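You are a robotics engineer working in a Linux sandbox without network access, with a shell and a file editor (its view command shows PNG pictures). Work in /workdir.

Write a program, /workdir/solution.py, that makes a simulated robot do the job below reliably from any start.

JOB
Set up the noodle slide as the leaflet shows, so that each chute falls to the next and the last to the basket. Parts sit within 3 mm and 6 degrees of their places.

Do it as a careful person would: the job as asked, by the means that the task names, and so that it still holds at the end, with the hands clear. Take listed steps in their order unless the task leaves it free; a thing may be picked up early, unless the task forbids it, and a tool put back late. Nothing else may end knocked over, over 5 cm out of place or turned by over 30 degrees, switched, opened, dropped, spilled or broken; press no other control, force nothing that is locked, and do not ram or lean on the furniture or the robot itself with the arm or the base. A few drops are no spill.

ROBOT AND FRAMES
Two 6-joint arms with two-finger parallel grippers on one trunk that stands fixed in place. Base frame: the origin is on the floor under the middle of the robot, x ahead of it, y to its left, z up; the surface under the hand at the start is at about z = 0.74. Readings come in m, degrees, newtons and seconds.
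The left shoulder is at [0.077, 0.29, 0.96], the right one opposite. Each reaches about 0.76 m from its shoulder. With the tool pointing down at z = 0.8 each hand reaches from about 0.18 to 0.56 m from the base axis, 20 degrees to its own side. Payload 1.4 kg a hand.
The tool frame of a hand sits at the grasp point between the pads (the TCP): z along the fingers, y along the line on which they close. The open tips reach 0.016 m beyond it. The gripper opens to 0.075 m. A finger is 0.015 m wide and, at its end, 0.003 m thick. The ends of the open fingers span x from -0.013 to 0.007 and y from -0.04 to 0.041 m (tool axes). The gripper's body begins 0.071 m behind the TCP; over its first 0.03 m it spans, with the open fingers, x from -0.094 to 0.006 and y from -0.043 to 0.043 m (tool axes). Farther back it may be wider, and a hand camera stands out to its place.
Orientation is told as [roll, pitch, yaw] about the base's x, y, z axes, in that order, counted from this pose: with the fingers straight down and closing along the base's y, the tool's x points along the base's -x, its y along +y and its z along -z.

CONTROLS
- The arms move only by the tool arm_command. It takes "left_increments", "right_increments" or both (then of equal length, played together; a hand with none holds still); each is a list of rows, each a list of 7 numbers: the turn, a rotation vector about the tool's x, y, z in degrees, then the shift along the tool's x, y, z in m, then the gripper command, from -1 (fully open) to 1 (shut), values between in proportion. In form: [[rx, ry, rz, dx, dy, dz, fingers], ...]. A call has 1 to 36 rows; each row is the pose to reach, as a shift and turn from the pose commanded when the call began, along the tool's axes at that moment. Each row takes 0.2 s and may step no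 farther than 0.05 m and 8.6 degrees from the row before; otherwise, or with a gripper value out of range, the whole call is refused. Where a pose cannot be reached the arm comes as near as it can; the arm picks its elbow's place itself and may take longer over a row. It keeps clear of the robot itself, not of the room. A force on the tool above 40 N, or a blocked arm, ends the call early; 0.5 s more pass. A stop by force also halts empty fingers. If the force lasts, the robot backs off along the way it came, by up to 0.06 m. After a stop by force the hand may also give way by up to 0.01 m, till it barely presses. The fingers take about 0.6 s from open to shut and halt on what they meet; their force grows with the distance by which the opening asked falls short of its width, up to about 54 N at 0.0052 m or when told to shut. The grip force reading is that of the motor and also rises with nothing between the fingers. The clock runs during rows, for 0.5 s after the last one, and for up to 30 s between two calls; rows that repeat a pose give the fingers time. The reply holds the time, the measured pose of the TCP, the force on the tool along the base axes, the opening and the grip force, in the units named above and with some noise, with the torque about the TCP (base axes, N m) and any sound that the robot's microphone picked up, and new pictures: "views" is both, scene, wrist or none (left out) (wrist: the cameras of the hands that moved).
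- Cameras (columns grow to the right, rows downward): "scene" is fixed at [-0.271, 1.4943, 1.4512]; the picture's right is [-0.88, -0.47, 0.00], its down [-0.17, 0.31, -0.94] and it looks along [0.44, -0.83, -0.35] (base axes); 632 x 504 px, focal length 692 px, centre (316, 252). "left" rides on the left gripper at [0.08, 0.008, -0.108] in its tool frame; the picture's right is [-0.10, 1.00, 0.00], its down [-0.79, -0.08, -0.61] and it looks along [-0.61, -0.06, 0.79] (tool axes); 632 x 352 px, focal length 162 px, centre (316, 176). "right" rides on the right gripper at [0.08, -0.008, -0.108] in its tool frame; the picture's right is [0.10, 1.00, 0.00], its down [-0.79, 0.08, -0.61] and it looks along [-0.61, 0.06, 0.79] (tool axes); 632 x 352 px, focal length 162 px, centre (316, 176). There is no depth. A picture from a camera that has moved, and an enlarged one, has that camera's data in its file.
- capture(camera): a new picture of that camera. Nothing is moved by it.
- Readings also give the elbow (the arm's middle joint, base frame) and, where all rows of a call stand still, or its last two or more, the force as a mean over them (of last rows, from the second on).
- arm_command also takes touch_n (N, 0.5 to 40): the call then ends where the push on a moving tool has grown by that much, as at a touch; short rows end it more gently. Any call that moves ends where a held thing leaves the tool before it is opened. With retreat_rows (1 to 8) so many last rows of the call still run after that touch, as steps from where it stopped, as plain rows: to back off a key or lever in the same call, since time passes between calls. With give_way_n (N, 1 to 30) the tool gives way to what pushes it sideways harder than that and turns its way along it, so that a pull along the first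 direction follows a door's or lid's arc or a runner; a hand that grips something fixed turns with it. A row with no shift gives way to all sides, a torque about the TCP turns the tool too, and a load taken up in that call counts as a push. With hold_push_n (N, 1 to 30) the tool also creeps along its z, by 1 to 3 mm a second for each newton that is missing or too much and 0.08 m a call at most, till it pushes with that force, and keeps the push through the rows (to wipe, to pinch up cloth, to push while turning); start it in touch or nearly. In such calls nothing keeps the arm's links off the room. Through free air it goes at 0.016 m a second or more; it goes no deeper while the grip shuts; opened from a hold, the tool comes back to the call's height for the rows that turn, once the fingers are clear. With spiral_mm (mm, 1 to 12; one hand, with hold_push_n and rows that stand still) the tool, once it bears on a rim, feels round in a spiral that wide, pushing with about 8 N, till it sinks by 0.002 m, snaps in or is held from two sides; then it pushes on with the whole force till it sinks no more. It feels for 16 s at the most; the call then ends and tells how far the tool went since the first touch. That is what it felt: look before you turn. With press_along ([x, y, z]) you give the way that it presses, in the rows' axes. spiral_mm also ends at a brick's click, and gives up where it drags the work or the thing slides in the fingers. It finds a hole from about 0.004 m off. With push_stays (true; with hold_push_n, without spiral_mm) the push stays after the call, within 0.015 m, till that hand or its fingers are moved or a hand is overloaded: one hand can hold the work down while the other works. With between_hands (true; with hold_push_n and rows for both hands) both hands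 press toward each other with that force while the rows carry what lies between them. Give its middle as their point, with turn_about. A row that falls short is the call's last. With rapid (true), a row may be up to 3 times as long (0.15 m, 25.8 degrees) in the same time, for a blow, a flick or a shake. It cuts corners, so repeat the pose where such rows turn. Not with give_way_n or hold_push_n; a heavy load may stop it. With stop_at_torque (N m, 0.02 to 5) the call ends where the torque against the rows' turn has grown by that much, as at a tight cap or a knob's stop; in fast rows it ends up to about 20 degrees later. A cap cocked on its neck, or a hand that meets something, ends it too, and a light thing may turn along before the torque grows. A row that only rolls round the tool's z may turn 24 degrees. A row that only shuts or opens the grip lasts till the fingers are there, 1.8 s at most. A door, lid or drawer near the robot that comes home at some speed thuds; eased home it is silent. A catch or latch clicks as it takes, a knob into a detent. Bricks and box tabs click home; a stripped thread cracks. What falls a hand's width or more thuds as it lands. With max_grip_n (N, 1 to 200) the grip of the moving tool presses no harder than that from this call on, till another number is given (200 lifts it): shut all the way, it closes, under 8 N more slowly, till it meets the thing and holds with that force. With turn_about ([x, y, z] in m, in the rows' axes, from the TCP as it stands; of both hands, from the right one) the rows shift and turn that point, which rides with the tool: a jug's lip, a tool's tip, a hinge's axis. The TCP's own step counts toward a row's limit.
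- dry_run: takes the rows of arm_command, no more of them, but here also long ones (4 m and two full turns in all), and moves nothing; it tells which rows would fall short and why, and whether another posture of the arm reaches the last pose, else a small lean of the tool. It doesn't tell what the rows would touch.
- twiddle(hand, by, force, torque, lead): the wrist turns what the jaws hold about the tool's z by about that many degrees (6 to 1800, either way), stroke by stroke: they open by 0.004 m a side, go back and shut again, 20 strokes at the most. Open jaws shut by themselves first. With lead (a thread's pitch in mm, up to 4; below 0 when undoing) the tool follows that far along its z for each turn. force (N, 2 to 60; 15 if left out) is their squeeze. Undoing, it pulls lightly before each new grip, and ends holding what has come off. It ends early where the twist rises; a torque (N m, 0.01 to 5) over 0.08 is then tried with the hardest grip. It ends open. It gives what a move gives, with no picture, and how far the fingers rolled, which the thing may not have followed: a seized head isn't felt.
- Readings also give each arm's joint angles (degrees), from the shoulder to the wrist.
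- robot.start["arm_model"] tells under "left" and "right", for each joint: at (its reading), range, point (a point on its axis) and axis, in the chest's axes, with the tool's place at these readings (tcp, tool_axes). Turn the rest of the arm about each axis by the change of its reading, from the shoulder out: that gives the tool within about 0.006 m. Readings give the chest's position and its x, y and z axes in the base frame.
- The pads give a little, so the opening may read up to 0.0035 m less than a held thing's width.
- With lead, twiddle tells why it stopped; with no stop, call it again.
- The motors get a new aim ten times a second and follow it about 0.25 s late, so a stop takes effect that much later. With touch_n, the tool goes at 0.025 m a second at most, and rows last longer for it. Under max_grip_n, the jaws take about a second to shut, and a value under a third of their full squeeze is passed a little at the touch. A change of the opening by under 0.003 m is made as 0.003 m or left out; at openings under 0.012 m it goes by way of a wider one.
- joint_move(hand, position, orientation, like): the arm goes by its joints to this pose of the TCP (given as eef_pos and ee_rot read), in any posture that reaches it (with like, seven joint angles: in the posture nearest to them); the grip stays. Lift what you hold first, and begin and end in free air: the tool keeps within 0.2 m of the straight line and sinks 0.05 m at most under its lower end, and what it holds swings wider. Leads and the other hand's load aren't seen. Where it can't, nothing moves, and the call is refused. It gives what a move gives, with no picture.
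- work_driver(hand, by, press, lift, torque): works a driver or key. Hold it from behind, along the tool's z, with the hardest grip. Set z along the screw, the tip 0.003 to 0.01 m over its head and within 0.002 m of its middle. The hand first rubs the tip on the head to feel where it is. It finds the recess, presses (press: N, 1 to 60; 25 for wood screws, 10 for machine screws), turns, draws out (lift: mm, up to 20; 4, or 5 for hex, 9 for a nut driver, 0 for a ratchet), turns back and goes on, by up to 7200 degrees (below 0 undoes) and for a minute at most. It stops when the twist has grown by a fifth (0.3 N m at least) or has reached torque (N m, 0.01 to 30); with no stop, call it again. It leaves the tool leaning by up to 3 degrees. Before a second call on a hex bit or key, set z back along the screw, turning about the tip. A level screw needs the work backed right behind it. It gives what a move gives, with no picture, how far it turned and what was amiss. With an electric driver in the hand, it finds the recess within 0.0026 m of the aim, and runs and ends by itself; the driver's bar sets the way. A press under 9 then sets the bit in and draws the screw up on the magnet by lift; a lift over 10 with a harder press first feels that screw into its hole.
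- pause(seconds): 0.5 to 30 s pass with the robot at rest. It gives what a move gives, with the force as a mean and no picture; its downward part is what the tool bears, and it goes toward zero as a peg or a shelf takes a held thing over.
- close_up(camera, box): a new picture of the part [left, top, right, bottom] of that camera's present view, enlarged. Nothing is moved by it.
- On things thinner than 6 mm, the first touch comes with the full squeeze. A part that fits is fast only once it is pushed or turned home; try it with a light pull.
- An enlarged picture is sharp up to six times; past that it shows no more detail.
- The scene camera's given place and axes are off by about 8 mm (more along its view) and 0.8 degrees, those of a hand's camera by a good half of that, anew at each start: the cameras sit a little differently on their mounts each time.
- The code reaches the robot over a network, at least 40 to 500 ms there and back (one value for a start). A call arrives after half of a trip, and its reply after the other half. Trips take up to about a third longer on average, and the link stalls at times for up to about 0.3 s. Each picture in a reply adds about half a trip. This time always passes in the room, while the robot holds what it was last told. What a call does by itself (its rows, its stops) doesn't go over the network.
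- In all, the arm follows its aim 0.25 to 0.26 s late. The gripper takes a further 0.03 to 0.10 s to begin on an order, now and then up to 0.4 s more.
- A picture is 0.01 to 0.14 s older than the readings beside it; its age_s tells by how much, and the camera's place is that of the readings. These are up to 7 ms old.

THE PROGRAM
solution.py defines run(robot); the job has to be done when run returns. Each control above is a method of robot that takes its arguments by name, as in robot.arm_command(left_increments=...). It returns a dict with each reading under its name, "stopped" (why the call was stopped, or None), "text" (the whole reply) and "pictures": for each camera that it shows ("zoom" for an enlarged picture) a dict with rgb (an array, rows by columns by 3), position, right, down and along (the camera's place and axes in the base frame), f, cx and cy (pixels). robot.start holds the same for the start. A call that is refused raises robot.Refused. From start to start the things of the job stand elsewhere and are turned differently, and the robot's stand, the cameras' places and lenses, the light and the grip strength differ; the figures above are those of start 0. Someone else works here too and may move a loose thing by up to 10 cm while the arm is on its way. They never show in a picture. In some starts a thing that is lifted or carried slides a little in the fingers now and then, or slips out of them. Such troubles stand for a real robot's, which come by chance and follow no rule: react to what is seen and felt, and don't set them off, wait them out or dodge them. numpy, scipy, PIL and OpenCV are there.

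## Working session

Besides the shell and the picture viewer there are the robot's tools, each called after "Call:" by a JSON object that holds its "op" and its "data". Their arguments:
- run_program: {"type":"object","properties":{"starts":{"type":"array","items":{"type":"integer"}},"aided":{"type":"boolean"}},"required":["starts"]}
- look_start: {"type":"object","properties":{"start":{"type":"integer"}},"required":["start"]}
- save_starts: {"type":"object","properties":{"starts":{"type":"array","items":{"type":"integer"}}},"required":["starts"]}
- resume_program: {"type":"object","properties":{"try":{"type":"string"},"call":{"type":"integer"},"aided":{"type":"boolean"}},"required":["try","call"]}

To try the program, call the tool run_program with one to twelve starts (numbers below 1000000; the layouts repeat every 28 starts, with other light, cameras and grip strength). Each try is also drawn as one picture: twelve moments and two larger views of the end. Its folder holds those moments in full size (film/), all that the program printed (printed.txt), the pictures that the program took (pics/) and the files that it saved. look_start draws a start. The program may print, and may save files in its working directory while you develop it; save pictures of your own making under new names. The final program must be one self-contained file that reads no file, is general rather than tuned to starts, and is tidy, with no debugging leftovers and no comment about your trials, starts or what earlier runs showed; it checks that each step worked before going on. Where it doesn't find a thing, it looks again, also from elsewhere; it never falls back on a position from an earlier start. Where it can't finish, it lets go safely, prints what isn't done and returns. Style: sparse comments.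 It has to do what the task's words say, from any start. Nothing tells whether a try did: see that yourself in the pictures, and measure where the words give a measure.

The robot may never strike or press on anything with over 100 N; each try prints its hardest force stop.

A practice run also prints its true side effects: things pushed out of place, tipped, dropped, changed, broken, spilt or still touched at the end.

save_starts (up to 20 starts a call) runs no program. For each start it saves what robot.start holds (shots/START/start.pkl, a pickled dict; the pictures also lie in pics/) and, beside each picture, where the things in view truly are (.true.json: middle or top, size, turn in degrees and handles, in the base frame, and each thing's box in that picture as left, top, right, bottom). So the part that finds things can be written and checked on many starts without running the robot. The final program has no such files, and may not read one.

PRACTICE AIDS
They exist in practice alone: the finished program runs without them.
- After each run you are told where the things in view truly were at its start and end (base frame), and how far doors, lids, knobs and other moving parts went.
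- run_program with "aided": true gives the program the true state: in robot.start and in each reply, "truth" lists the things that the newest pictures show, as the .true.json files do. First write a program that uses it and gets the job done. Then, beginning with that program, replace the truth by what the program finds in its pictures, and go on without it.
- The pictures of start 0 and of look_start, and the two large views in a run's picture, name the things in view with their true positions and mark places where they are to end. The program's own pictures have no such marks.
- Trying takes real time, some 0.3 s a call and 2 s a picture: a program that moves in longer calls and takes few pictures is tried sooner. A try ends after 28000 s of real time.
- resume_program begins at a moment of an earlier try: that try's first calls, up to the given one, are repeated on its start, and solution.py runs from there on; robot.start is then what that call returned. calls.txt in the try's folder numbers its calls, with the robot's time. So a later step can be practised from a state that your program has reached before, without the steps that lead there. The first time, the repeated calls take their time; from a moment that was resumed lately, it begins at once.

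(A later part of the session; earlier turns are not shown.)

```bash
cd /workdir; cat src/kin.py src/shape.py src/colour.py
```

```text
import math
import time

import cv2
import numpy as np
from scipy import ndimage, optimize, spatial
from scipy.spatial.transform import Rotation

# ---------------------------------------------------------------- geometry

rad, deg = math.radians, math.degrees
EX, EY, EZ = np.eye(3)
TOOL_DOWN = np.diag([-1.0, 1.0, -1.0])


def rot(v):
    return cv2.Rodrigues(np.asarray(v, float))[0]


def rotvec(R):
    return Rotation.from_matrix(R[:3, :3]).as_rotvec()


def pose(R=None, p=(0, 0, 0)):
    T = np.eye(4)
    if R is not None:
        T[:3, :3] = R
    T[:3, 3] = p
    return T


def shift(x=0.0, y=0.0, z=0.0):
    return pose(None, (x, y, z))


def upright(x, y, z, yaw=0.0):
    return pose(rot(EZ * yaw), (x, y, z))


def inv(T):
    R = T[:3, :3].T
    return pose(R, -R @ T[:3, 3])


def apply(T, P):
    return np.asarray(P, float) @ T[:3, :3].T + T[:3, 3]


def unit(v):
    v = np.asarray(v, float)
    return v / np.maximum(np.linalg.norm(v, axis=-1, keepdims=True), 1e-12)


def norm(v):
    return float(np.linalg.norm(v))


def wrap(a, period=2 * math.pi):
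    return (a + period / 2) % period - period / 2


def yaw_of(T):
    return math.atan2(T[1, 0], T[0, 0])


def tilt_of(T):
    return math.acos(np.clip(T[2, 2], -1, 1))


def moved(T, d):
    return pose(T[:3, :3], T[:3, 3] + d)


def blend(A, B, s):
    R = rot(s * rotvec(B[:3, :3] @ A[:3, :3].T)) @ A[:3, :3]
    return pose(R, A[:3, 3] + s * (B[:3, 3] - A[:3, 3]))


def apart(A, B):
    return norm(A[:3, 3] - B[:3, 3]), norm(rotvec(B[:3, :3] @ A[:3, :3].T))


def hand_axes(heading, lean, side_lean=0.0):
    """Fingers down, leant forward by `lean`, forward being `heading`."""
    return rot(EZ * heading) @ rot(EX * side_lean) @ rot(-EY * lean) @ TOOL_DOWN


# -------------------------------------------------------------- kinematics

class Chain:
    """One arm. Angles in radians; zero is upper arm upright, forearm and tool level."""
    UPPER, FORE, FORE_BEND = 0.264, math.hypot(0.245, 0.06), math.atan2(0.245, 0.06)
    LINK, TOOL, OFFSET, SHOULDER = 0.074, 0.1663, 0.044, 0.02
    LOW = np.radians([-148, -88, -70, -88, -88, -118])
    HIGH = np.radians([148, 118, 85, 88, 88, 118])
    AXES = np.array([EZ, EY, EY, EY, -EZ, EX])
    POINTS = np.array([[0, 0, 0], [0.02, 0, 0], [0.02, 0, 0.264], [0.265, 0, 0.324],
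                       [0.339, 0, 0.324], [0.339, 0, 0.324]])
    HOME = pose(np.array([[0, 0, 1.0], [0, 1, 0], [-1, 0, 0]]), (0.5053, 0, 0.28))

    def __init__(self, side):
        self.sign = 1 if side == 'left' else -1
        self.root = np.array([0.06, 0.3 * self.sign, 0.96])

    def from_reading(self, angles):
        a = np.radians(np.array(angles, float)[[0, 1, 3, 4, 5, 6]] - [0, 0, 90, 0, 90, 0])
        return a * [-self.sign, 1, 1, 1, -self.sign, -self.sign]

    def to_reading(self, q):
        a = np.degrees(q * np.array([-self.sign, 1, 1, 1, -self.sign, -self.sign]))
        return np.insert(a + [0, 0, 90, 0, 90, 0], 2, 0.0).tolist()

    def frames(self, q):
        T, out = shift(*self.root), []
        for a, p, t in zip(self.AXES, self.POINTS, q):
            R = rot(a * t)
            T = T @ pose(R, p - R @ p)
            out.append(T)
        return out

    def fk(self, q):
        return self.frames(q)[-1] @ self.HOME

    def jacobian(self, q):
        F = self.frames(q)
        tcp = (F[-1] @ self.HOME)[:3, 3]
        J = np.zeros((6, 6))
        for i, T in enumerate(F):
            a = T[:3, :3] @ self.AXES[i]
            J[:3, i], J[3:, i] = np.cross(a, tcp - apply(T, self.POINTS[i])), a
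        return J

    def ik(self, T):
        """Joint angles for a tool pose, or None beyond the arm's length."""
        x, z = T[:3, 0], T[:3, 2]
        w = T[:3, 3] - self.TOOL * z - self.OFFSET * x - self.root
        q1 = math.atan2(w[1], w[0])
        c, s = math.cos(q1), math.sin(q1)
        zr, zn = c * z[0] + s * z[1], c * z[1] - s * z[0]
        q5 = -math.asin(max(-1.0, min(1.0, zn)))
        pitch = math.atan2(-z[2], zr)
        r = math.hypot(w[0], w[1]) - self.SHOULDER - self.LINK * math.cos(pitch)
        h = w[2] + self.LINK * math.sin(pitch)
        k = (r * r + h * h - self.UPPER ** 2 - self.FORE ** 2) / (2 * self.UPPER * self.FORE)
        if abs(k) > 1:
            return None
        bend = math.acos(k)
        q2 = math.atan2(r, h) - math.atan2(self.FORE * math.sin(bend), self.UPPER + self.FORE * k)
        q3 = bend - self.FORE_BEND
        up = np.array([c * math.sin(pitch), s * math.sin(pitch), math.cos(pitch)])
        q6 = math.atan2(float(T[:3, 1] @ up), float(-x @ up))
        return np.array([q1, q2, q3, wrap(pitch - q2 - q3), q5, q6])

    def margin(self, q):
        return -1.0 if q is None else float(np.minimum(q - self.LOW, self.HIGH - q).min())


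# ------------------------------------------------------------------ shapes

OTHER, GREEN, CREAM, WHITE, BLUE, NAVY, YELLOW, RED, BROWN, BLACK = range(10)


class Shape:
    """Triangles, which hide things, and edges, which are sought in pictures."""

    def __init__(self, *lofts):
        self.tris, self.paint, self.ends, self.normals, self.inward, self.sides = (
            np.concatenate(column) for column in zip(*lofts))
        bend = (self.normals[:, 0] * self.normals[:, 1]).sum(1)
        self.crease = (bend < math.cos(rad(28))) | (self.sides[:, 0] != self.sides[:, 1])
        points = self.tris.reshape(-1, 3)
        self.low, self.high = points.min(0), points.max(0)
        self.middle, self.radius = (self.low + self.high) / 2, norm(self.high - self.low) / 2


def loft(rings, paint, ghost=()):
    """Skin over rings (mm). Ghost bands only lend their direction to the edges."""
    A = np.asarray(rings, float) / 1000
    B = np.roll(A, -1, 1)
    bands, n = len(A) - 1, A.shape[1]
    paint = np.asarray(paint)
    paint = np.broadcast_to(paint[:, None] if paint.ndim == 1 else paint, (bands, n))
    normal = unit(np.cross(B[1:] - A[:-1], A[1:] - B[:-1]))
    centre = (A[:-1] + B[:-1] + A[1:] + B[1:]) / 4
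    real = np.array([k not in ghost for k in range(bands)])
    tris = np.concatenate([np.stack([A[:-1], B[:-1], B[1:]], 2)[real],
                           np.stack([A[:-1], B[1:], A[1:]], 2)[real]]).reshape(-1, 3, 3)
    tri_paint = np.concatenate([paint[real]] * 2).ravel()
    solid = np.linalg.norm(np.cross(tris[:, 1] - tris[:, 0], tris[:, 2] - tris[:, 0]), axis=1) > 1e-10

    def pairs(F):
        F = F.reshape(bands, n, -1)
        both = [np.stack([F[:-1], F[1:]], 2), np.stack([np.roll(F, 1, 1), F], 2)[real]]
        return np.concatenate(both).reshape(-1, 2, F.shape[-1])

    ends = np.concatenate([np.stack([A[1:-1], B[1:-1]], 2), np.stack([A[:-1], A[1:]], 2)[real]]).reshape(-1, 2, 3)
    along = unit(ends[:, 1] - ends[:, 0])[:, None]
    inward = pairs(centre) - ends[:, :1]
    inward = unit(inward - along * (inward * along).sum(2, keepdims=True))
    keep = np.linalg.norm(ends[:, 1] - ends[:, 0], axis=1) > 1e-5
    return tris[solid], tri_paint[solid], ends[keep], pairs(normal)[keep], inward[keep], pairs(paint)[keep, :, 0]


def turned(profile, paint, at=(0, 0), ghost=(), n=32):
    a = np.arange(n) * 2 * math.pi / n
    return loft([np.c_[at[0] + r * np.cos(a), at[1] + r * np.sin(a), np.full(n, z)] for r, z in profile], paint, ghost)


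def squared(profile, paint, at=(0, 0), ghost=()):
    corners = ((1, -1), (1, 1), (-1, 1), (-1, -1))
    return loft([[(at[0] + i * x, at[1] + j * y, z) for i, j in corners] for x, y, z in profile], paint, ghost)


def peg(half, bevel, foot, top, paint, around, at=(0, 0)):
    tip = half - bevel
    profile = [(half + 1, half + 1, foot), (half, half, foot), (half, half, top - bevel), (tip, tip, top), (0, 0, top)]
    return squared(profile, [around] + [paint] * 3, at, ghost=[0])


def pierced(outer, holes, z, paint):
    """A level face (mm) with convex holes."""
    points = np.concatenate([outer] + holes)
    tris = points[spatial.Delaunay(points).simplices]
    for hole in holes:
        tris = tris[spatial.Delaunay(hole).find_simplex(tris.mean(1)) < 0]
    tris = np.concatenate([tris, np.full((len(tris), 3, 1), z)], 2) / 1000
    none = np.zeros((0, 2, 3))
    return tris, np.full(len(tris), paint), none, none, none, np.zeros((0, 2), int)


def cast(origin, rays, tris):
    """Nearest triangle along each ray: its distance in ray lengths, and its index."""
    a, b, c = (tris[:, i] - origin for i in range(3))
    planes = np.stack([np.cross(a, b), np.cross(b, c), np.cross(c, a)])
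    volume = (planes[0] * c).sum(1)
    u, v, w = rays.astype(np.float32) @ (planes * np.where(volume < 0, -1, 1)[:, None]).transpose(0, 2, 1).astype(np.float32)
    inside = (u >= 0) & (v >= 0) & (w >= 0) & (np.abs(volume) > 1e-13)
    reach = np.where(inside, np.abs(volume).astype(np.float32) / np.maximum(u + v + w, 1e-20), np.inf)
    nearest = reach.argmin(1)
    return reach[np.arange(len(rays)), nearest], nearest


# ----------------------------------------------------------------- colours

def ramp(x, zero, one):
    return np.clip((x - zero) / (one - zero), 0, 1)


def chroma(rgb):
    level = np.log(np.asarray(rgb, np.float32) + 8)
    return level[..., ::2] - level[..., 1:2]


def grey_of(rgb):
    """The camera's colour cast, from the pale things in a whole picture."""
    c = chroma(rgb[::3, ::3]).reshape(-1, 2)
    pale = (np.abs(c).max(1) < 0.25) & (rgb[::3, ::3].mean(2).ravel() > 110)
    if pale.sum() < 200:
        return np.array([0.02, -0.06], np.float32)
    c = c[pale]
    return np.median(c[c[:, 1] > np.percentile(c[:, 1], 50)], 0)


def likeness(rgb, grey):
    """How much each colour looks like each paint, from 0 to 1; the paint is the last axis."""
    c = chroma(rgb) - grey
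    hue, depth = np.degrees(np.arctan2(c[..., 1], c[..., 0])), np.hypot(c[..., 0], c[..., 1])
    light = np.asarray(rgb, np.float32).mean(-1)

    def near(middle, half, soft=8):
        return ramp(np.abs(wrap(hue - middle, 360)), half + soft, half)

    out = np.zeros(hue.shape + (10,), np.float32)
    out[..., GREEN] = near(-118, 21, 6) * ramp(depth, 0.15, 0.35)
    out[..., CREAM] = near(-80, 17) * ramp(depth, 0.03, 0.10) * ramp(depth, 1.1, 0.8) * ramp(light, 25, 50)
    out[..., WHITE] = np.maximum(ramp(depth, 0.2, 0.1), near(-30, 28) * ramp(depth, 0.42, 0.3)) * ramp(light, 45, 85)
    out[..., BLUE] = near(168, 26) * ramp(depth, 0.05, 0.14) * ramp(light, 8, 20)
    out[..., NAVY] = near(72, 60) * ramp(depth, 0.12, 0.3)
    out[..., YELLOW] = near(-74, 12) * ramp(depth, 0.65, 0.95) * ramp(light, 25, 50)
    out[..., RED] = near(-12, 11) * ramp(depth, 0.35, 0.6)
    out[..., BROWN] = near(-42, 12) * ramp(depth, 0.2, 0.35) * ramp(light, 150, 110)
    out[..., BLACK] = ramp(depth, 0.4, 0.25) * ramp(light, 125, 85)
    return out
```

```bash
cd /workdir; cat src/fit.py src/x_basic.py src/x2.py
```

```text
# ------------------------------------------------- fitting shapes to pictures

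def spread(metres, degrees):
    """Covariance of a pose, along and about its own axes."""
    return np.diag(np.r_[np.broadcast_to(metres, 3), np.radians(np.broadcast_to(degrees, 3))] ** 2)


def nudge(T, d):
    return T @ pose(rot(d[3:]), d[:3])


def offset(A, B):
    D = inv(A) @ B
    return np.r_[D[:3, 3], rotvec(D)]


def carried(D):
    """Maps a small motion of a frame to that of a frame fixed to it at D."""
    R, (x, y, z) = D[:3, :3].T, D[:3, 3]
    return np.block([[R, R @ np.array([[0, z, -y], [-z, 0, x], [y, -x, 0]])], [np.zeros((3, 3)), R]])


class Body:
    """A pose with its doubt (None: taken as known), maybe riding on another body."""

    def __init__(self, T, doubt=None, shape=None, parent=None):
        self.T, self.doubt, self.shape, self.parent = T, doubt, shape, parent
        self.match, self.seen = 0.0, 0

    def place(self):
        return self.T if self.parent is None else self.parent.place() @ self.T

    def chain(self):
        return [self] + (self.parent.chain() if self.parent else [])


class View:
    """A picture taken by a camera, which is a body."""

    def __init__(self, picture, camera, grey=None):
        self.rgb, self.camera = picture['rgb'], camera
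        self.grey = grey_of(self.rgb) if grey is None else grey
        self.f, self.centre = picture['f'], np.array([picture['cx'], picture['cy']]) - 0.5
        self.size = np.array(self.rgb.shape[1::-1])
        self.smooth = cv2.GaussianBlur(self.rgb.astype(np.float32), (0, 0), 0.7)

    def pixels(self, X):
        return self.centre + self.f * X[..., :2] / np.maximum(X[..., 2:], 1e-3)

    def project(self, P):
        return self.pixels(apply(inv(self.camera.place()), P))

    def rays(self, pixels):
        d = (np.asarray(pixels, float) - self.centre) / self.f
        return np.concatenate([d, np.ones(d.shape[:-1] + (1,))], -1)

    def on_level(self, pixels, z):
        T = self.camera.place()
        d = self.rays(pixels) @ T[:3, :3].T
        return T[:3, 3] + d * ((z - T[2, 3]) / np.minimum(d[..., 2:], -1e-6))

    def inside(self, pixels, border=0):
        return ((pixels >= border) & (pixels <= self.size - 1 - border)).all(-1)

    def trace(self, rays, bodies):
        """Depth, paint and body number of what each ray meets first."""
        depth, paint, which = np.full(len(rays), np.inf), np.zeros(len(rays), int), np.full(len(rays), -1)
        camera = self.camera.place()
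        for k, body in enumerate(bodies):
            D = inv(body.place()) @ camera
            local = rays @ D[:3, :3].T
            step = 1 / np.where(np.abs(local) < 1e-9, 1e-9, local)
            a, b = (body.shape.low - D[:3, 3]) * step, (body.shape.high - D[:3, 3]) * step
            near = np.flatnonzero(np.maximum(np.minimum(a, b).max(1), 0) <= np.maximum(a, b).min(1))
            for i in np.array_split(near, len(near) // 4000 + 1) if len(near) else ():
                d, tri = cast(D[:3, 3], local[i], body.shape.tris)
                wins = d < depth[i]
                depth[i[wins]], paint[i[wins]], which[i[wins]] = d[wins], body.shape.paint[tri[wins]], k
        return depth, paint, which


class Outline:
    """Points on a body's visible edges in a view, and the picture's edges near them."""

    def __init__(self, view, body, bodies, spacing=4.0):
        self.view, self.body = view, body
        shape, D = body.shape, inv(view.camera.place()) @ body.place()
        facing = (shape.normals * (inv(D)[:3, 3] - shape.ends[:, :1])).sum(2) > 0
        rim = facing[:, 0] != facing[:, 1]
        edges = np.flatnonzero(rim | facing.all(1) & shape.crease)
        ends = apply(D, shape.ends[edges])
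        length = np.linalg.norm(ends[:, 1] - ends[:, 0], axis=1) * view.f / np.maximum(ends[..., 2].min(1), 0.08)
        count = np.ceil(length / spacing).astype(int)
        e = np.repeat(edges, count)
        s = (np.arange(len(e)) - np.repeat(np.cumsum(count) - count, count) + 0.5) / np.repeat(count, count)
        along = shape.ends[e, 1] - shape.ends[e, 0]
        P = shape.ends[e, 0] + s[:, None] * along
        X = apply(D, P)
        p = view.pixels(X)
        tangent = view.pixels(apply(D, P + 1e-4 * unit(along))) - p
        normal = unit(tangent)[:, ::-1] * [1, -1]
        face = np.where(facing[e, 0], 0, 1)
        into = view.pixels(apply(D, P + 1e-4 * shape.inward[e, face])) - p
        normal *= np.where((normal * into).sum(1) > 0, -1, 1)[:, None]
        cell = np.c_[np.floor(p / (0.7 * spacing)), np.round(1.3 * normal)]
        keep = np.flatnonzero((X[:, 2] > 0.03) & view.inside(p, 3))
        if len(keep):
            depth = view.trace(view.rays(p[keep]), bodies)[0]
            keep = keep[depth > X[keep, 2] - 0.0008]
            keep = keep[np.unique(cell[keep], axis=0, return_index=True)[1]]
        faint = ~rim[e] & (shape.sides[e, 0] == shape.sides[e, 1])
        if len(keep):
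            i, j = keep[spatial.cKDTree(p[keep]).query_pairs(4.5, output_type='ndarray')].T
            gap = np.abs(((p[i] - p[j]) * normal[i]).sum(1))
            crowded = (np.abs((normal[i] * normal[j]).sum(1)) > 0.9) & (gap > 0.6) & (gap < 3.2)
            keep = keep[~(faint[keep] & np.isin(keep, np.r_[i[crowded], j[crowded]]))]
        self.P, self.p, self.normal, self.rim = P[keep], p[keep], normal[keep], rim[e[keep]]
        beside = np.concatenate([self.p - 2 * self.normal, self.p + 2 * self.normal])
        self.inner, self.outer = view.trace(view.rays(beside), bodies)[1].reshape(2, -1)

    def __len__(self):
        return len(self.P)

    def search(self, reach):
        """The likeliest edges on each normal: where they lie, and how well they suit."""
        t = np.arange(-reach - 3, reach + 4, dtype=np.float32)
        line = self.p[:, None] + t[:, None] * self.normal[:, None]
        side = self.normal[:, None, ::-1] * [1, -1]
        colour = sum(cv2.remap(self.view.smooth, (line + k * side).astype(np.float32), None, cv2.INTER_LINEAR,
                               borderMode=cv2.BORDER_REPLICATE) for k in (-1.5, 0, 1.5)) / 3
        slope = np.linalg.norm(colour[:, 3:-1] - colour[:, 1:-3], axis=2) / 2
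        before, at, after = slope[:, :-2], slope[:, 1:-1], slope[:, 2:]
        contrast = at / (2.5 + 0.03 * colour[:, 3:-3].mean(2))
        suits = np.where((at > before) & (at >= after), contrast ** 3 / (1 + contrast ** 3), 0)
        suits *= self.paint_suits(colour) * self.view.inside(line[:, 3:-3], 2)
        where = t[3:-3] + 0.5 * (before - after) / np.minimum(before - 2 * at + after, -1e-6)
        best = np.argsort(-suits, axis=1)[:, :5]
        self.where, self.suits = np.take_along_axis(where, best, 1), np.take_along_axis(suits, best, 1)

    def paint_suits(self, colour):
        like, rows = likeness(colour, self.view.grey), np.arange(len(colour))
        inner, outer = self.inner[:, None], self.outer[:, None]
        within = np.where(inner == OTHER, 0.5, like[rows, 1:-5, self.inner])
        foreign = 1 - like[rows, 5:-1, self.inner] * np.where(np.isin(inner, (WHITE, CREAM, BLACK)), 0.5, 1)
        beyond = np.where(outer == OTHER, foreign, like[rows, 5:-1, self.outer])
        return (0.03 + 0.97 * within) * (0.15 + 0.85 * beyond)

    def linearise(self):
        """How far each point has moved along its normal, and the derivative by the body's pose."""
        D = inv(self.view.camera.place()) @ self.body.place()
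        X = apply(D, self.P)
        z = np.maximum(X[:, 2:], 1e-2)
        g = np.c_[self.normal, -(self.normal * X[:, :2] / z).sum(1)] * self.view.f / z @ D[:3, :3]
        return ((self.view.pixels(X) - self.p) * self.normal).sum(1), np.c_[g, np.cross(self.P, g)]

    def jacobian(self, J, free):
        out = np.zeros((len(J), 6 * len(free)))
        place = self.body.place()
        for sign, chain in ((1, self.body.chain()), (-1, self.view.camera.chain())):
            for link in chain:
                if link in free:
                    k = 6 * free.index(link)
                    out[:, k:k + 6] += sign * J @ carried(inv(link.place()) @ place)
        return out

    def pull(self, now, width):
        """Weight of each point, and the way to the edge that it most likely belongs to."""
        gap = self.where - now[:, None]
        w = self.suits * np.exp(-0.5 * (gap / np.reshape(width, (-1, 1))) ** 2)
        total = w.sum(1)
        return total / (total + 0.15), (w * gap).sum(1) / (total + 1e-9)


def fit(views, bodies, sought, reaches=(24, 8, 4), rounds=6):
    """Moves all doubtful bodies and cameras till the sought bodies' edges suit the views."""
    free = []
    for body in [v.camera for v in views] + list(sought):
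        free += [b for b in body.chain() if b.doubt is not None and b not in free]
    prior, blocks = [b.T for b in free], [slice(6 * k, 6 * k + 6) for k in range(len(free))]
    stiffness = np.zeros((6 * len(free),) * 2)
    for body, k in zip(free, blocks):
        stiffness[k, k] = np.linalg.inv(body.doubt)
    doubt = np.linalg.inv(stiffness)
    for stage, reach in enumerate(reaches):
        outlines = [o for o in (Outline(v, b, bodies) for v in views for b in sought) if len(o)]
        for outline in outlines:
            outline.search(reach)
        last = reaches[stage + 1] / 3 if stage + 1 < len(reaches) else 0.8
        for width in np.geomspace(reach / 2, last, rounds):
            H = stiffness.copy()
            b = -stiffness @ np.concatenate([offset(T, body.T) for T, body in zip(prior, free)])
            for outline in outlines:
                now, J = outline.linearise()
                J = outline.jacobian(J, free)
                weight, gap = outline.pull(now, width)
                weight /= (0.5 + 0.3 * width) ** 2 * max(4.0, len(outline) / 40)
                H += J.T @ (J * weight[:, None])
                b += J.T @ (weight * gap)
            doubt = np.linalg.inv(H)
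            for body, k in zip(free, blocks):
                body.T = nudge(body.T, doubt[k] @ b)
    for body in sought:
        mine = [o for o in outlines if o.body is body]
        hits = [o.pull(o.linearise()[0], 1.0)[0][o.rim] > 0.5 for o in mine]
        body.seen = sum(len(h) for h in hits)
        body.match = sum(h.sum() for h in hits) / max(body.seen, 1)
    return {body: doubt[k, k] for body, k in zip(free, blocks)}

import pickle
np.set_printoptions(precision=4,suppress=True,linewidth=200)
class XArm:
    def __init__(s, robot, side):
        s.robot, s.side, s.ch = robot, side, Chain(side)
        s.r = robot.start; s.cmd = s.read(); s.grip=-1
    def read(s):
        return pose(Rotation.from_euler('xyz', s.r[s.side+'_ee_rot'], degrees=True).as_matrix()@TOOL_DOWN, s.r[s.side+'_eef_pos'])
    def q(s): return s.ch.from_reading(s.r[s.side+'_joint angles'])
    def rows(s, Ts, **kw):
        rows=[]
        for T in Ts:
            D=inv(s.cmd)@T
            rows.append([*np.degrees(rotvec(D)), *D[:3,3], s.grip])
        s.r=s.robot.arm_command(**{s.side+'_increments':[[float(v) for v in r] for r in rows]}, **kw)
        s.cmd=Ts[-1]
        return s.r
    def go(s, T, step=0.03, hold=1, **kw):
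        d,a=apart(s.cmd,T); n=max(1,int(np.ceil(max(d/step,a/rad(7)))))
        Ts=[blend(s.cmd,T,(i+1)/n) for i in range(n)]+[T]*hold
        while len(Ts)>36:
            s.rows(Ts[:30]); Ts=Ts[30:]
        return s.rows(Ts, **kw)
    def err(s):
        T=s.read(); qc=s.ch.ik(s.cmd)
        return f"dp {1000*(T[:3,3]-s.cmd[:3,3])} dq {np.degrees(s.q()-qc).round(1)} F {s.r[s.side+'_ft_force']}"
def zoom_at(robot,cam,pic,P,z):
    P=np.array(P)-pic['position']; h,w=pic['rgb'].shape[:2]
    u=pic['cx']+pic['f']*(P@pic['right'])/(P@pic['along']); v=pic['cy']+pic['f']*(P@pic['down'])/(P@pic['along'])
    a,b=w/z/2,h/z/2; u=np.clip(u,a,w-a); v=np.clip(v,b,h-b)
    return robot.close_up(camera=cam,box=[int(round(x)) for x in (u-a,v-b,u+a,v+b)])

def run(robot):
    log=[]
    L=XArm(robot,'left'); R=XArm(robot,'right'); sc=robot.start['pictures']['scene']
    for h,g in ((0,-1),(-45,-1),(-90,-1),(-90,1),(45,0),(100,-1)):
        L.grip=g
        r=L.go(pose(hand_axes(rad(h),0),(0.42,0.30,0.95)),hold=4,views='wrist')
        z=zoom_at(robot,'scene',sc,L.read()[:3,3]+[0,0,0.07],1.9)
        z2=robot.close_up(camera='left',box=[216,120,416,232]) if h in(0,-90,45) else None
        log.append(('grip',r,z,z2))
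    L.grip=-1
    def look(A,name,T,pts,zs):
        q=A.ch.ik(T)
        if A.ch.margin(q)<0.02: print('skip',name); return
        r=A.go(T,views='wrist'); p=r['pictures'][A.side]
        log.append((name,A.side,r,[zoom_at(robot,A.side,p,P,z) for P,z in zip(pts,zs)]))
    for h,l,x,y,z in ((0,20,0.45,0.30,0.88),(-80,10,0.47,0.40,0.88),(70,10,0.46,0.22,0.88),(20,20,0.44,0.42,0.87),(0,40,0.39,0.36,0.84)):
        look(L,'chute',pose(hand_axes(rad(h),rad(l)),(x,y,z)),[(0.48,0.306,0.77),(0.532,0.473,0.765),(0.447,0.473,0.76)],[1.8,3.5,5])
    for h,l,x,y,z in ((0,30,0.37,-0.40,0.85),(0,30,0.38,-0.24,0.87),(30,30,0.50,-0.22,0.89),(-30,25,0.50,-0.22,0.89),(0,30,0.44,-0.33,0.92)):
        look(R,'parts',pose(hand_axes(rad(h),rad(l)),(x,y,z)),[(0.443,-0.371,0.77),(0.436,-0.241,0.78),(0.58,-0.19,0.77),(0.62,-0.28,0.76),(0.59,-0.375,0.93),(0.59,-0.375,0.76)],[4,4,5,4,6,6])
    for P,z in (((0.59,-0.375,0.92),6),((0.55,-0.25,0.78),6),((0.5,0.473,0.765),2.5),((0.5,0.3,0.77),2.5),((0.45,-0.3,0.78),6),((0.5,0.03,0.76),3)):
        log.append(('scene',zoom_at(robot,'scene',sc,P,z)))
    pickle.dump(log,open('log2.pkl','wb'))
```

View /workdir/start0/pics/000_scene.png

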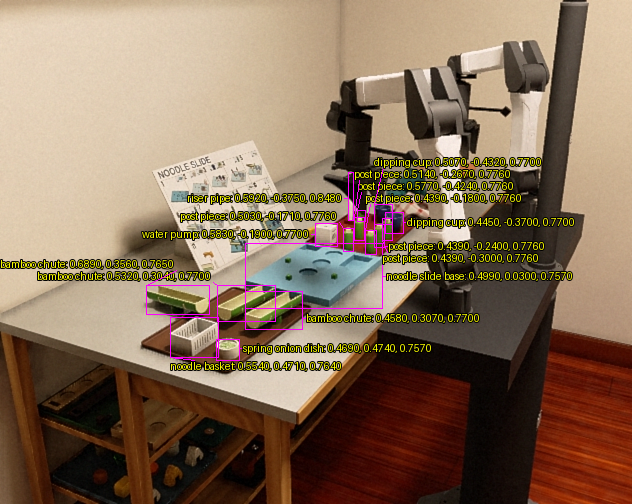

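```bash
cd /workdir; cat tmp/util.py tmp/geo1.py tmp/shp.py tmp/fing.py tmp/geo4.py tmp/mont.py; ls runs/005_start11 runs/005_start11/pics | head -80
```

```text
import sys, json, pickle, glob
sys.path.insert(0,'/workdir/src')
import numpy as np, cv2
from PIL import Image
np.set_printoptions(precision=4,suppress=True,linewidth=200)
def loadpic(path):
    d=json.load(open(path.replace('.png','.json')))
    d={k:(np.array(v) if isinstance(v,list) else v) for k,v in d.items()}
    d['rgb']=np.array(Image.open(path).convert('RGB')); return d
def mont(ims,n,out):
    h=max(i.shape[0] for i in ims); w=max(i.shape[1] for i in ims)
    M=np.zeros((h*((len(ims)+n-1)//n),w*n,3),np.uint8)
    for k,i in enumerate(ims): M[(k//n)*h:(k//n)*h+i.shape[0],(k%n)*w:(k%n)*w+i.shape[1]]=i
    Image.fromarray(M).save(out)
def load(*names):
    g={}
    for n in names: exec(compile(open(f'/workdir/src/{n}.py').read(),f'/workdir/src/{n}.py','exec'),g)
    return g
def campose(p):
    T=np.eye(4); R=np.c_[p['right'],p['down'],p['along']]; U,_,V=np.linalg.svd(R); T[:3,:3]=U@V; T[:3,3]=p['position']; return T
def overlay(G,view,bodies,sought=None,scale=1,crop=None):
    im=cv2.resize(view.rgb,None,fx=scale,fy=scale,interpolation=cv2.INTER_CUBIC)
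    for b in (sought or bodies):
        o=G['Outline'](view,b,bodies)
        if not len(o): continue
        o.search(4); w,_=o.pull(np.zeros(len(o)),1.0)
        for p,ww in zip(o.p,w):
            q=np.round((p+0.5)*scale-0.5).astype(int)
            cv2.circle(im,tuple(int(v) for v in q),1 if scale>1 else 0,(255,255,0) if ww>0.5 else (255,0,255),-1)
    return im
import sys; sys.path.insert(0,'/workdir/tmp')
from util import *
G=load('kin','shape','colour','fit'); globals().update(G)
P0=dict(h=22,ax=-32,ay=-68,bx=-92,by=28,cx=4,cy=87,pg=6,ph=12,pb=2,r1x=-26,r2x=44,r3x=114,ry=10,r1=24,r2=23.5,rd=8,rd1=8,px=122,py=85,pw=21,pl=26,pd=14,kx=91,ky=-69,kw=44,kl=29.5,kd=14)
def base_shape(p):
    p=type('P',(),p); h=p.h
    L=[squared([(0,0,0),(150,118,0),(150,118,h),(0,0,h)],BLUE,ghost=[2])]
    for at in ((p.ax,p.ay),(p.bx,p.by),(p.cx,p.cy)): L.append(peg(p.pg,p.pb,h,h+p.ph,GREEN,BLUE,at))
    for x,r,d in ((p.r1x,p.r1,p.rd1),(p.r2x,p.r2,p.rd),(p.r3x,p.r2,p.rd)): L.append(turned([(r+1,h),(r,h),(r,h-d),(0,h-d)],BLUE,(x,p.ry),ghost=[0],n=48))
    for x,y,a,b,d in ((p.px,p.py,p.pw,p.pl,p.pd),(p.kx,p.ky,p.kw,p.kl,p.kd)): L.append(squared([(a+1,b+1,h),(a,b,h),(a,b,h-d),(0,0,h-d)],BLUE,(x,y),ghost=[0]))
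    a=np.arange(24)*np.pi/12; circ=np.c_[np.cos(a),np.sin(a)]; sq=np.array([(1,-1),(1,0),(1,1),(0,1),(-1,1),(-1,0),(-1,-1),(0,-1)])
    holes=[circ*(r+.3)+(x,p.ry) for x,r in ((p.r1x,p.r1),(p.r2x,p.r2),(p.r3x,p.r2))]+[sq*(p.pw,p.pl)+(p.px,p.py),sq*(p.kw,p.kl)+(p.kx,p.ky)]
    L.append(pierced(sq*(150,118),holes,h,BLUE))
    return Shape(*L)
def fit_shape(groups,builder,P,keys,iters=4,reach=4,prior=3.0):
    """groups: list of (views,bodies,sought-with-this-shape). Joint GN on shape parameters and free poses."""
    for it in range(iters):
        S=builder(P); dS=[builder({**P,k:P[k]+0.01}) for k in keys]
        Hs=np.eye(len(keys))/prior**2; bs=np.zeros(len(keys)); rs=[]
        for views,bodies,sought in groups:
            for b in sought: b.shape=S
            free=[]
            for body in [v.camera for v in views]+list(sought): free+=[b for b in body.chain() if b.doubt is not None and b not in free]
            n=6*len(free); H=np.zeros((n+len(keys),)*2); g=np.zeros(n+len(keys))
            for k,b in enumerate(free): H[6*k:6*k+6,6*k:6*k+6]=np.linalg.inv(b.doubt)
            for v in views:
                for b in sought:
                    o=Outline(v,b,bodies)
                    if not len(o): continue
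                    o.search(reach); now,J=o.linearise(); w,gap=o.pull(now,reach/3.5)
                    A=S.ends[:,0]; D=S.ends[:,1]-A
                    s=np.clip(((o.P[:,None]-A)*D).sum(2)/(D*D).sum(1),0,1); e=np.linalg.norm(A+s[...,None]*D-o.P[:,None],axis=2).argmin(1); s=s[np.arange(len(e)),e][:,None]
                    Js=np.array([(((d.ends[e,0]*(1-s)+d.ends[e,1]*s)-o.P)*J[:,:3]).sum(1)/0.01 for d in dS]).T
                    JJ=np.c_[o.jacobian(J,free),Js]; H+=JJ.T@(JJ*w[:,None]); g+=JJ.T@(w*gap); rs.append(gap[w>0.5])
            K=np.linalg.solve(H[:n,:n],H[:n,n:]); k0=np.linalg.solve(H[:n,:n],g[:n])
            Hs+=H[n:,n:]-H[n:,:n]@K; bs+=g[n:]-H[n:,:n]@k0
            groups_store[id(views)]=(free,K,k0)
        d=np.linalg.solve(Hs,bs)
        for views,_,_ in groups:
            free,K,k0=groups_store[id(views)]; x=k0-K@d
            for k,b in enumerate(free): b.T=nudge(b.T,x[6*k:6*k+6])
        P={**P,**{k:P[k]+x for k,x in zip(keys,d)}}
    sd=np.sqrt(np.diag(np.linalg.inv(Hs)))
    print('rms',np.concatenate(rs).std().round(3),' '.join(f'{k}={P[k]:.2f}({s:.2f})' for k,s in zip(keys,sd)))
    S=builder(P)
    for _,_,sought in groups:
        for b in sought: b.shape=S
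    return P
groups_store={}
if __name__=='__main__':
    log=pickle.load(open('runs/004_start0/log1.pkl','rb'))
    base=Body(upright(0.499,0.03,0.74,rad(-91)),None,base_shape(P0))
    ims=[]
    for side,cmd,r,z in log:
        p=r['pictures'][side]; cam=Body(campose(p),spread(0.01,4))
        vs=[View(p,cam),View(z['pictures']['zoom'],cam)]
        ims.append(overlay(G,vs[1],[base]))
        t=time.time(); fit(vs[:1],[base],[base],(24,8)); fit(vs,[base],[base],(12,4))
        print(side,base.match,base.seen,offset(campose(p),cam.T)*[1000,1000,1000,57.3,57.3,57.3],time.time()-t)
        ims.append(overlay(G,vs[1],[base]))
    mont(ims[:12],4,'tmp/a.png')
from geo1 import *
def NS(p): return type('P',(),p)
PB=dict(h=22,ax=-35,ay=-70,bx=-95,by=25,cx=0,cy=85,pg=6,ph=12,pb=1.6,r1x=-28,r2x=42,r3x=112,ry=7.5,r1=24,r2=24,rd=7.5,rd1=7.5,px=120,py=85,pw=21,pl=26,pd=15,kx=90,ky=-70.3,kw=44.25,kl=29.7,kd=15)
PP=dict(r=12.9,rb=1.0,z1=38,r2=13.4,z2=48.5,r3=12.5,h=50,pg=6,ph=12,pb=1.8)
def post_shape(p):
    p=NS(p); return Shape(turned([(0,0),(p.r-p.rb,0),(p.r,p.rb),(p.r,p.z1),(p.r2,p.z2),(p.r3,p.h),(0,p.h)],GREEN),peg(p.pg,p.pb,p.h,p.h+p.ph,CREAM,GREEN))
PC=dict(r0=22,r1=27,h=50,w=2.5)
def cup_shape(p):
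    p=NS(p); return Shape(turned([(0,0),(p.r0,0),(p.r1,p.h),(p.r1-p.w,p.h),(p.r0-p.w,5),(0,5)],NAVY))
PD=dict(r0=22.5,r1=22.5,h=24,w=2.5,f=14)
def dish_shape(p):
    p=NS(p); return Shape(turned([(0,0),(p.r0,0),(p.r1,p.h),(p.r1-p.w,p.h),(p.r1-p.w,p.f),(0,p.f)],WHITE))
PU=dict(a=20,b=25,h=50,s=4.3,ox=0,oy=0)
def pump_shape(p):
    p=NS(p); r=[[(i*x+o[0],j*y+o[1],z) for i,j in ((1,-1),(1,1),(-1,1),(-1,-1))] for x,y,z,o in [(0,0,0,(0,0)),(p.a,p.b,0,(0,0)),(p.a,p.b,p.h,(0,0)),(p.s,p.s,p.h,(p.ox,p.oy)),(p.s,p.s,p.h-13,(p.ox,p.oy)),(0,0,p.h-13,(p.ox,p.oy))]]
    return Shape(loft(r,WHITE))
PK=dict(a=42.5,b=28,h=38,w=2.5)
def basket_shape(p):
    p=NS(p); return Shape(squared([(0,0,0),(p.a,p.b,0),(p.a,p.b,p.h),(p.a-p.w,p.b-p.w,p.h),(p.a-p.w,p.b-p.w,3),(0,0,3)],WHITE))
PR=dict(r=7.0,z0=12,z1=193,h=205,pg=4,pb=1.2)
def riser_shape(p):
    p=NS(p); return Shape(turned([(0,p.z0),(p.r,p.z0),(p.r,p.z1),(0,p.z1)],WHITE),peg(p.pg,p.pb,p.z1,p.h,WHITE,WHITE),squared([(0,0,0),(p.pg-p.pb,p.pg-p.pb,0),(p.pg,p.pg,p.pb),(p.pg,p.pg,p.z0)],WHITE))
PH=dict(x0=-85,x1=85,R=19.5,w=2.8,s=9,zc=34.6,a=4.7,rb=13.5,ew=3,bx=0)
def chute_shape(p):
    p=NS(p); t=np.linspace(0,np.pi,15); r=p.R-p.w
    def U(r): return np.r_[[(-r,p.s)],np.c_[-r*np.cos(t),-r*np.sin(t)],[(r,p.s)]]
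    sec=np.r_[U(p.R),U(r)[::-1]]; mid=np.r_[U(p.R-p.w/2),U(p.R-p.w/2)[::-1]]; n=len(sec)//2
    Ry=rot(EY*rad(p.a))
    def ring(sec,x): return np.c_[np.full(len(sec),x),sec]@Ry.T+[0,0,p.zc]
    side=[GREEN]*(n-1)+[CREAM]*(n+1)
    hub=np.zeros((n,2))
    return Shape(loft([ring(mid,p.x0),ring(sec,p.x0),ring(sec,p.x1),ring(mid,p.x1)],[[CREAM]*2*n,side,[CREAM]*2*n]),
       loft([ring(hub,p.x0+.01),ring(U(r+.01),p.x0+.01),ring(U(r+.01),p.x0+p.ew),ring(hub,p.x0+p.ew)],CREAM),
       turned([(0,0),(p.rb,0),(p.rb,p.zc-p.R+2.5)],GREEN,(p.bx,0)))
PS=dict(r=9.5,h=26,L=40,rn=6,zn=10,hn=25,bw=5,b0=15,b1=25)
def spout_shape(p):
    p=NS(p)
    bar=[[(x,j*w,z) for j,z in ((1,p.b0),(1,p.b1),(-1,p.b1),(-1,p.b0))] for x,w in ((p.r-2,p.bw),(p.L-1,p.bw))]
    return Shape(turned([(0,0),(p.r,0),(p.r,p.h-1),(p.r-1,p.h),(0,p.h)],YELLOW),turned([(0,p.zn),(p.rn,p.zn),(p.rn,p.hn-1),(p.rn-1,p.hn),(0,p.hn)],YELLOW,(p.L,0)),loft(bar,YELLOW))
B={'post piece':(post_shape,PP),'dipping cup':(cup_shape,PC),'spring onion dish':(dish_shape,PD),'water pump':(pump_shape,PU),'noodle basket':(basket_shape,PK),'riser pipe':(riser_shape,PR),'bamboo chute':(chute_shape,PH),'noodle slide base':(base_shape,PB),'spout':(spout_shape,PS)}
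def truth_bodies(s):
    things={}
    for c in ['scene','left','right']:
        for t in json.load(open(f'/workdir/shots/{s}/pics/000_{c}.true.json'))['things']: things[(t['name'],tuple(t['centre']))]=t
    out=[]; S={k:f(p) for k,(f,p) in B.items()}
    for t in things.values():
        b=Body(upright(*t['centre'][:2],t['foot_top_z'][0],rad(t['yaw'])),spread([.001,.001,.0003],[.1,.1,.7]),S[t['name']]); b.name=t['name']; out.append(b)
    return out
from shp import *
ZS=[15,12,-2,-20,-35,-48,-58,-64,-72]
PF={}
for k,(xf,xb,yi,yo,yb) in enumerate([(3,-7,0,2,2),(6,-9,0,3,3),(6,-18,0,5,5),(6,-31,0,7,6),(6,-44,1.,13,7),(6,-58,2,16,8),(6,-76,2.5,18,10),(6,-93,3,19,12),(6,-93,3,19,12)]):
    PF.update({f'xf{k}':xf,f'xb{k}':xb,f'yi{k}':yi,f'yo{k}':yo,f'yb{k}':yb})
def fing_shape(p,w):
    L=[]
    for sg in (1,-1):
        rings=[]
        for k,z in list(enumerate(ZS))[::-1]:
            xf,xb,yi,yo,yb=(p[n+str(k)] for n in ('xf','xb','yi','yo','yb'))
            r=[(xf,sg*(w/2+yi),z),(xf,sg*(w/2+yo),z),(xb,sg*(w/2+yb),z),(xb,sg*(w/2+yi),z)]
            rings.append(r[::sg])
        rings=np.array(rings,float); rings=np.r_[[np.tile(rings[0].mean(0),(4,1))],rings,[np.tile(rings[-1].mean(0),(4,1))]]
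        L.append(loft(rings,BLACK))
    S=Shape(*L); S.crease[:]=False
    return S
def body_shape(w):
    return Shape(squared([(0,0,-92),(44,38,-92),(44,38,-72),(0,0,-72)],BLACK,(-38,0)),turned([(0,-200),(29,-200),(29,-92),(0,-92)],BLACK,(-44,0)))
def readpose(r,side): return pose(Rotation.from_euler('xyz', r[side+'_ee_rot'], degrees=True).as_matrix()@TOOL_DOWN, r[side+'_eef_pos'])
def mount(side):
    s=1 if side=='left' else -1
    return campose(dict(position=[0.08,0.008*s,-0.108],right=[-0.0975*s,0.9952,0.0005],down=[-0.787,-0.077*s,-0.6122],along=[-0.6093,-0.0597*s,0.7907]))
if __name__=='__main__':
    log=pickle.load(open(glob.glob('/workdir/runs/005*/log2.pkl')[0],'rb'))
    groups=[]; S=fing_shape(PF,75); Bd=body_shape(75)
    for l in log:
        if l[0]=='grip' and l[1]['left_width']>0.07:
            p=l[2]['pictures']['zoom']; v=View(p,Body(campose(p))); f=Body(readpose(l[1],'left'),spread(.01,3),S); bd=Body(np.eye(4),None,Bd,f)
            fit([v],[f,bd],[f],(30,12,5)); groups.append(([v],[f,bd],[f])); f.doubt=spread([.01,.01,.01],1)
    ns=len(groups)
    for side in ('left','right'):
        cam=Body(mount(side),spread(.003,.4)); f=Body(np.eye(4),None,S); bd=Body(np.eye(4),None,Bd,f)
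        vs=[View(l[2]['pictures'][side],cam) for l in log if l[0] in('chute','parts') and l[1]==side]
        fit(vs,[f,bd],[f],(12,6,4))
        vs=[View(z['pictures']['zoom'],cam) for l in log if l[0] in('chute','parts') and l[1]==side for z in l[3][:2]]+([View(l[3]['pictures']['zoom'],cam) for l in log if l[0]=='grip' and l[3] and l[1]['left_width']>0.07] if side=='left' else [])
        fit(vs,[f,bd],[f],(8,4)); groups.append((vs,[f,bd],[f]))
    for s in range(14):
        st=pickle.load(open(f'/workdir/shots/{s}/start.pkl','rb'))
        for side in ('left','right'):
            cam=Body(mount(side),spread(.003,.4)); f=Body(np.eye(4),None,S); bd=Body(np.eye(4),None,Bd,f); v=View(st['pictures'][side],cam)
            fit([v],[f,bd],[f],(12,6,4)); cam.doubt=spread(.001,.05); cam.side=side; groups.append(([v],[f,bd],[f]))
    P=PF
    for reach in (6,5,4,3): P=fit_shape(groups,lambda p:fing_shape(p,75),P,[k for k in PF if not (k[:2]=='xf' and k[2] in '1234567' or k in('yi1','yi2','yi3'))],reach=reach,iters=4,prior=0.15)
    pickle.dump(P,open('PF.pkl','wb'))
    d=np.array([np.r_[(g[0][0].camera.T[:3,3]-mount(g[0][0].camera.side)[:3,3])*1000,np.degrees(offset(mount(g[0][0].camera.side),g[0][0].camera.T)[3:])] for g in groups[ns+2:]]); print(d.mean(0),d.std(0))
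    g=groups
    mont([overlay(G,g[0][0][0],g[0][1])[140:492],overlay(G,g[2][0][0],g[2][1])[140:492],overlay(G,g[ns][0][-1],g[ns][1]),overlay(G,g[ns+1][0][0],g[ns+1][1]),overlay(G,g[ns+2][0][0],g[ns+2][1]),overlay(G,g[ns+5][0][0],g[ns+5][1])],2,'a.png')
from fing import *
PFf=pickle.load(open('PF.pkl','rb')); FS=fing_shape(PFf,75); Bd=body_shape(75)
groups=[]
b7=truth_bodies(7)
pics=[loadpic(f) for f in sorted(glob.glob('/workdir/runs/003_start7/pics/*_zoom.png'))]; sc=loadpic('/workdir/runs/003_start7/pics/000_scene.png')
log=pickle.load(open(glob.glob('/workdir/runs/005*/log2.pkl')[0],'rb'))
def scene_group(sc,pics,bodies):
    cam=Body(campose(sc),spread(.01,1)); v0=View(sc,cam); views=[View(p,cam,v0.grey) for p in pics]
    for b in bodies: b.d,b.doubt=b.doubt,None
    fit([v0],bodies,bodies,(24,8,4)); fit(views,bodies,bodies,(24,8,4))
    for b in bodies: b.doubt=b.d*(4 if 'chute' in b.name else 1)
    fit(views,bodies,bodies,(12,8,4))
    return views,bodies
groups.append(scene_group(sc,pics[8:],b7))
b11=truth_bodies(11)
groups.append(scene_group(loadpic('/workdir/runs/005_start11/pics/000_scene.png'),[l[1]['pictures']['zoom'] for l in log if l[0]=='scene'],b11))
fit(groups[1][0],b11,b11,(24,8,4))
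for b in b11: b.doubt=b.d
allv=list(groups[1][0]); occ=[]
for l in log:
    if l[0] in('chute','parts'):
        side=l[1]; p=l[2]['pictures'][side]; cam=Body(campose(p),spread(.008,3))
        f=Body(inv(mount(side)),spread(.003,.4),FS,cam); bd=Body(np.eye(4),None,Bd,f); v=View(p,cam)
        d,cam.doubt=cam.doubt,None; fit([v],[f,bd],[f],(12,6,4)); cam.doubt=d; f.doubt=None
        ds=[b.doubt for b in b11]
        for b in b11: b.doubt=None
        fit([v],b11+[f,bd],b11,(24,12,6,4)); vs=[View(z['pictures']['zoom'],cam,v.grey) for z in l[3]]
        fit(vs,b11+[f,bd],b11,(30,16,8,4)); f.doubt=spread(.002,.3); d,cam.doubt=cam.doubt,None; fit(vs,b11+[f,bd],[f],(12,6,4)); cam.doubt=d; f.doubt=None
        for b,d in zip(b11,ds): b.doubt=d
        print(side,(offset(campose(p),cam.T)*[1000,1000,1000,57.3,57.3,57.3]).round(1),np.round([b.match for b in b11 if b.seen>50],2))
        groups.append((vs,b11+[f,bd]))
res={}
for name,(fn,P) in B.items():
    if name in('spout','noodle slide base'): continue
    keys=[k for k in P if not (name=='riser pipe' and k in('z0','h') or name=='bamboo chute' and k=='bx')]
    gs=[]
    for vs,bodies in groups:
        mine=[b for b in bodies if getattr(b,'name','')==name]
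        gs.append((vs,bodies,mine))
    cd=[vs[0].camera.doubt for vs,_ in groups]
    for vs,_ in groups: vs[0].camera.doubt=spread(.0003,.05)
    print(name)
    for reach in (8,5,4): P=fit_shape(gs,fn,P,keys,reach=reach,iters=3,prior=.5)
    res[name]=P
pickle.dump(res,open('shapes.pkl','wb'))
g=groups
mont([overlay(G,g[0][0][1],g[0][1])[60:412],overlay(G,g[1][0][0],g[1][1])[60:412],overlay(G,g[2][0][0],g[2][1]),overlay(G,g[5][0][1],g[5][1]),overlay(G,g[7][0][0],g[7][1]),overlay(G,g[9][0][3],g[9][1])],2,'a.png')
import sys
from PIL import Image, ImageDraw
out=sys.argv[1]; n=int(sys.argv[2]); fs=sys.argv[3:]
ims=[Image.open(f).convert('RGB') for f in fs]
w=max(i.width for i in ims); h=max(i.height for i in ims)
M=Image.new('RGB',(w*n,h*((len(ims)+n-1)//n)))
for k,(i,f) in enumerate(zip(ims,fs)):
    ImageDraw.Draw(i).text((3,3),f.split('/')[-1],fill=(255,0,255))
    M.paste(i,((k%n)*w,(k//n)*h))
M.save(out)
runs/005_start11:
calls.txt
film
film.png
log2.pkl
pics
printed.txt
solution.py

runs/005_start11/pics:
000_left.json
000_left.png
000_right.json
000_right.png
000_scene.json
000_scene.png
001_left.json
001_left.png
002_zoom.json
002_zoom.png
003_zoom.json
003_zoom.png
004_left.json
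004_left.png
006_zoom.json
006_zoom.png
007_left.json
007_left.png
008_zoom.json
008_zoom.png
009_zoom.json
009_zoom.png
010_left.json
010_left.png
012_zoom.json
012_zoom.png
013_zoom.json
013_zoom.png
014_left.json
014_left.png
016_zoom.json
016_zoom.png
017_zoom.json
017_zoom.png
018_left.json
018_left.png
019_zoom.json
019_zoom.png
020_left.json
020_left.png
022_zoom.json
022_zoom.png
023_zoom.json
023_zoom.png
024_zoom.json
024_zoom.png
025_left.json
025_left.png
026_zoom.json
026_zoom.png
027_zoom.json
027_zoom.png
028_zoom.json
028_zoom.png
029_left.json
029_left.png
031_zoom.json
031_zoom.png
032_zoom.json
032_zoom.png
033_zoom.json
033_zoom.png
034_left.json
034_left.png
035_zoom.json
035_zoom.png
036_zoom.json
036_zoom.png
037_zoom.json
037_zoom.png
```

```bash
cd /workdir; ls runs/003_start7/pics/*zoom.png; python tmp/mont.py tmp/a.png 2 $(ls runs/003_start7/pics/*zoom.png | sed -n '1p;6,8p')
```

```text
runs/003_start7/pics/001_zoom.png
runs/003_start7/pics/002_zoom.png
runs/003_start7/pics/003_zoom.png
runs/003_start7/pics/004_zoom.png
runs/003_start7/pics/005_zoom.png
runs/003_start7/pics/006_zoom.png
runs/003_start7/pics/007_zoom.png
runs/003_start7/pics/008_zoom.png
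runs/003_start7/pics/009_zoom.png
runs/003_start7/pics/010_zoom.png
runs/003_start7/pics/011_zoom.png
runs/003_start7/pics/012_zoom.png
runs/003_start7/pics/014_zoom.png
runs/003_start7/pics/015_zoom.png
runs/003_start7/pics/016_zoom.png
```

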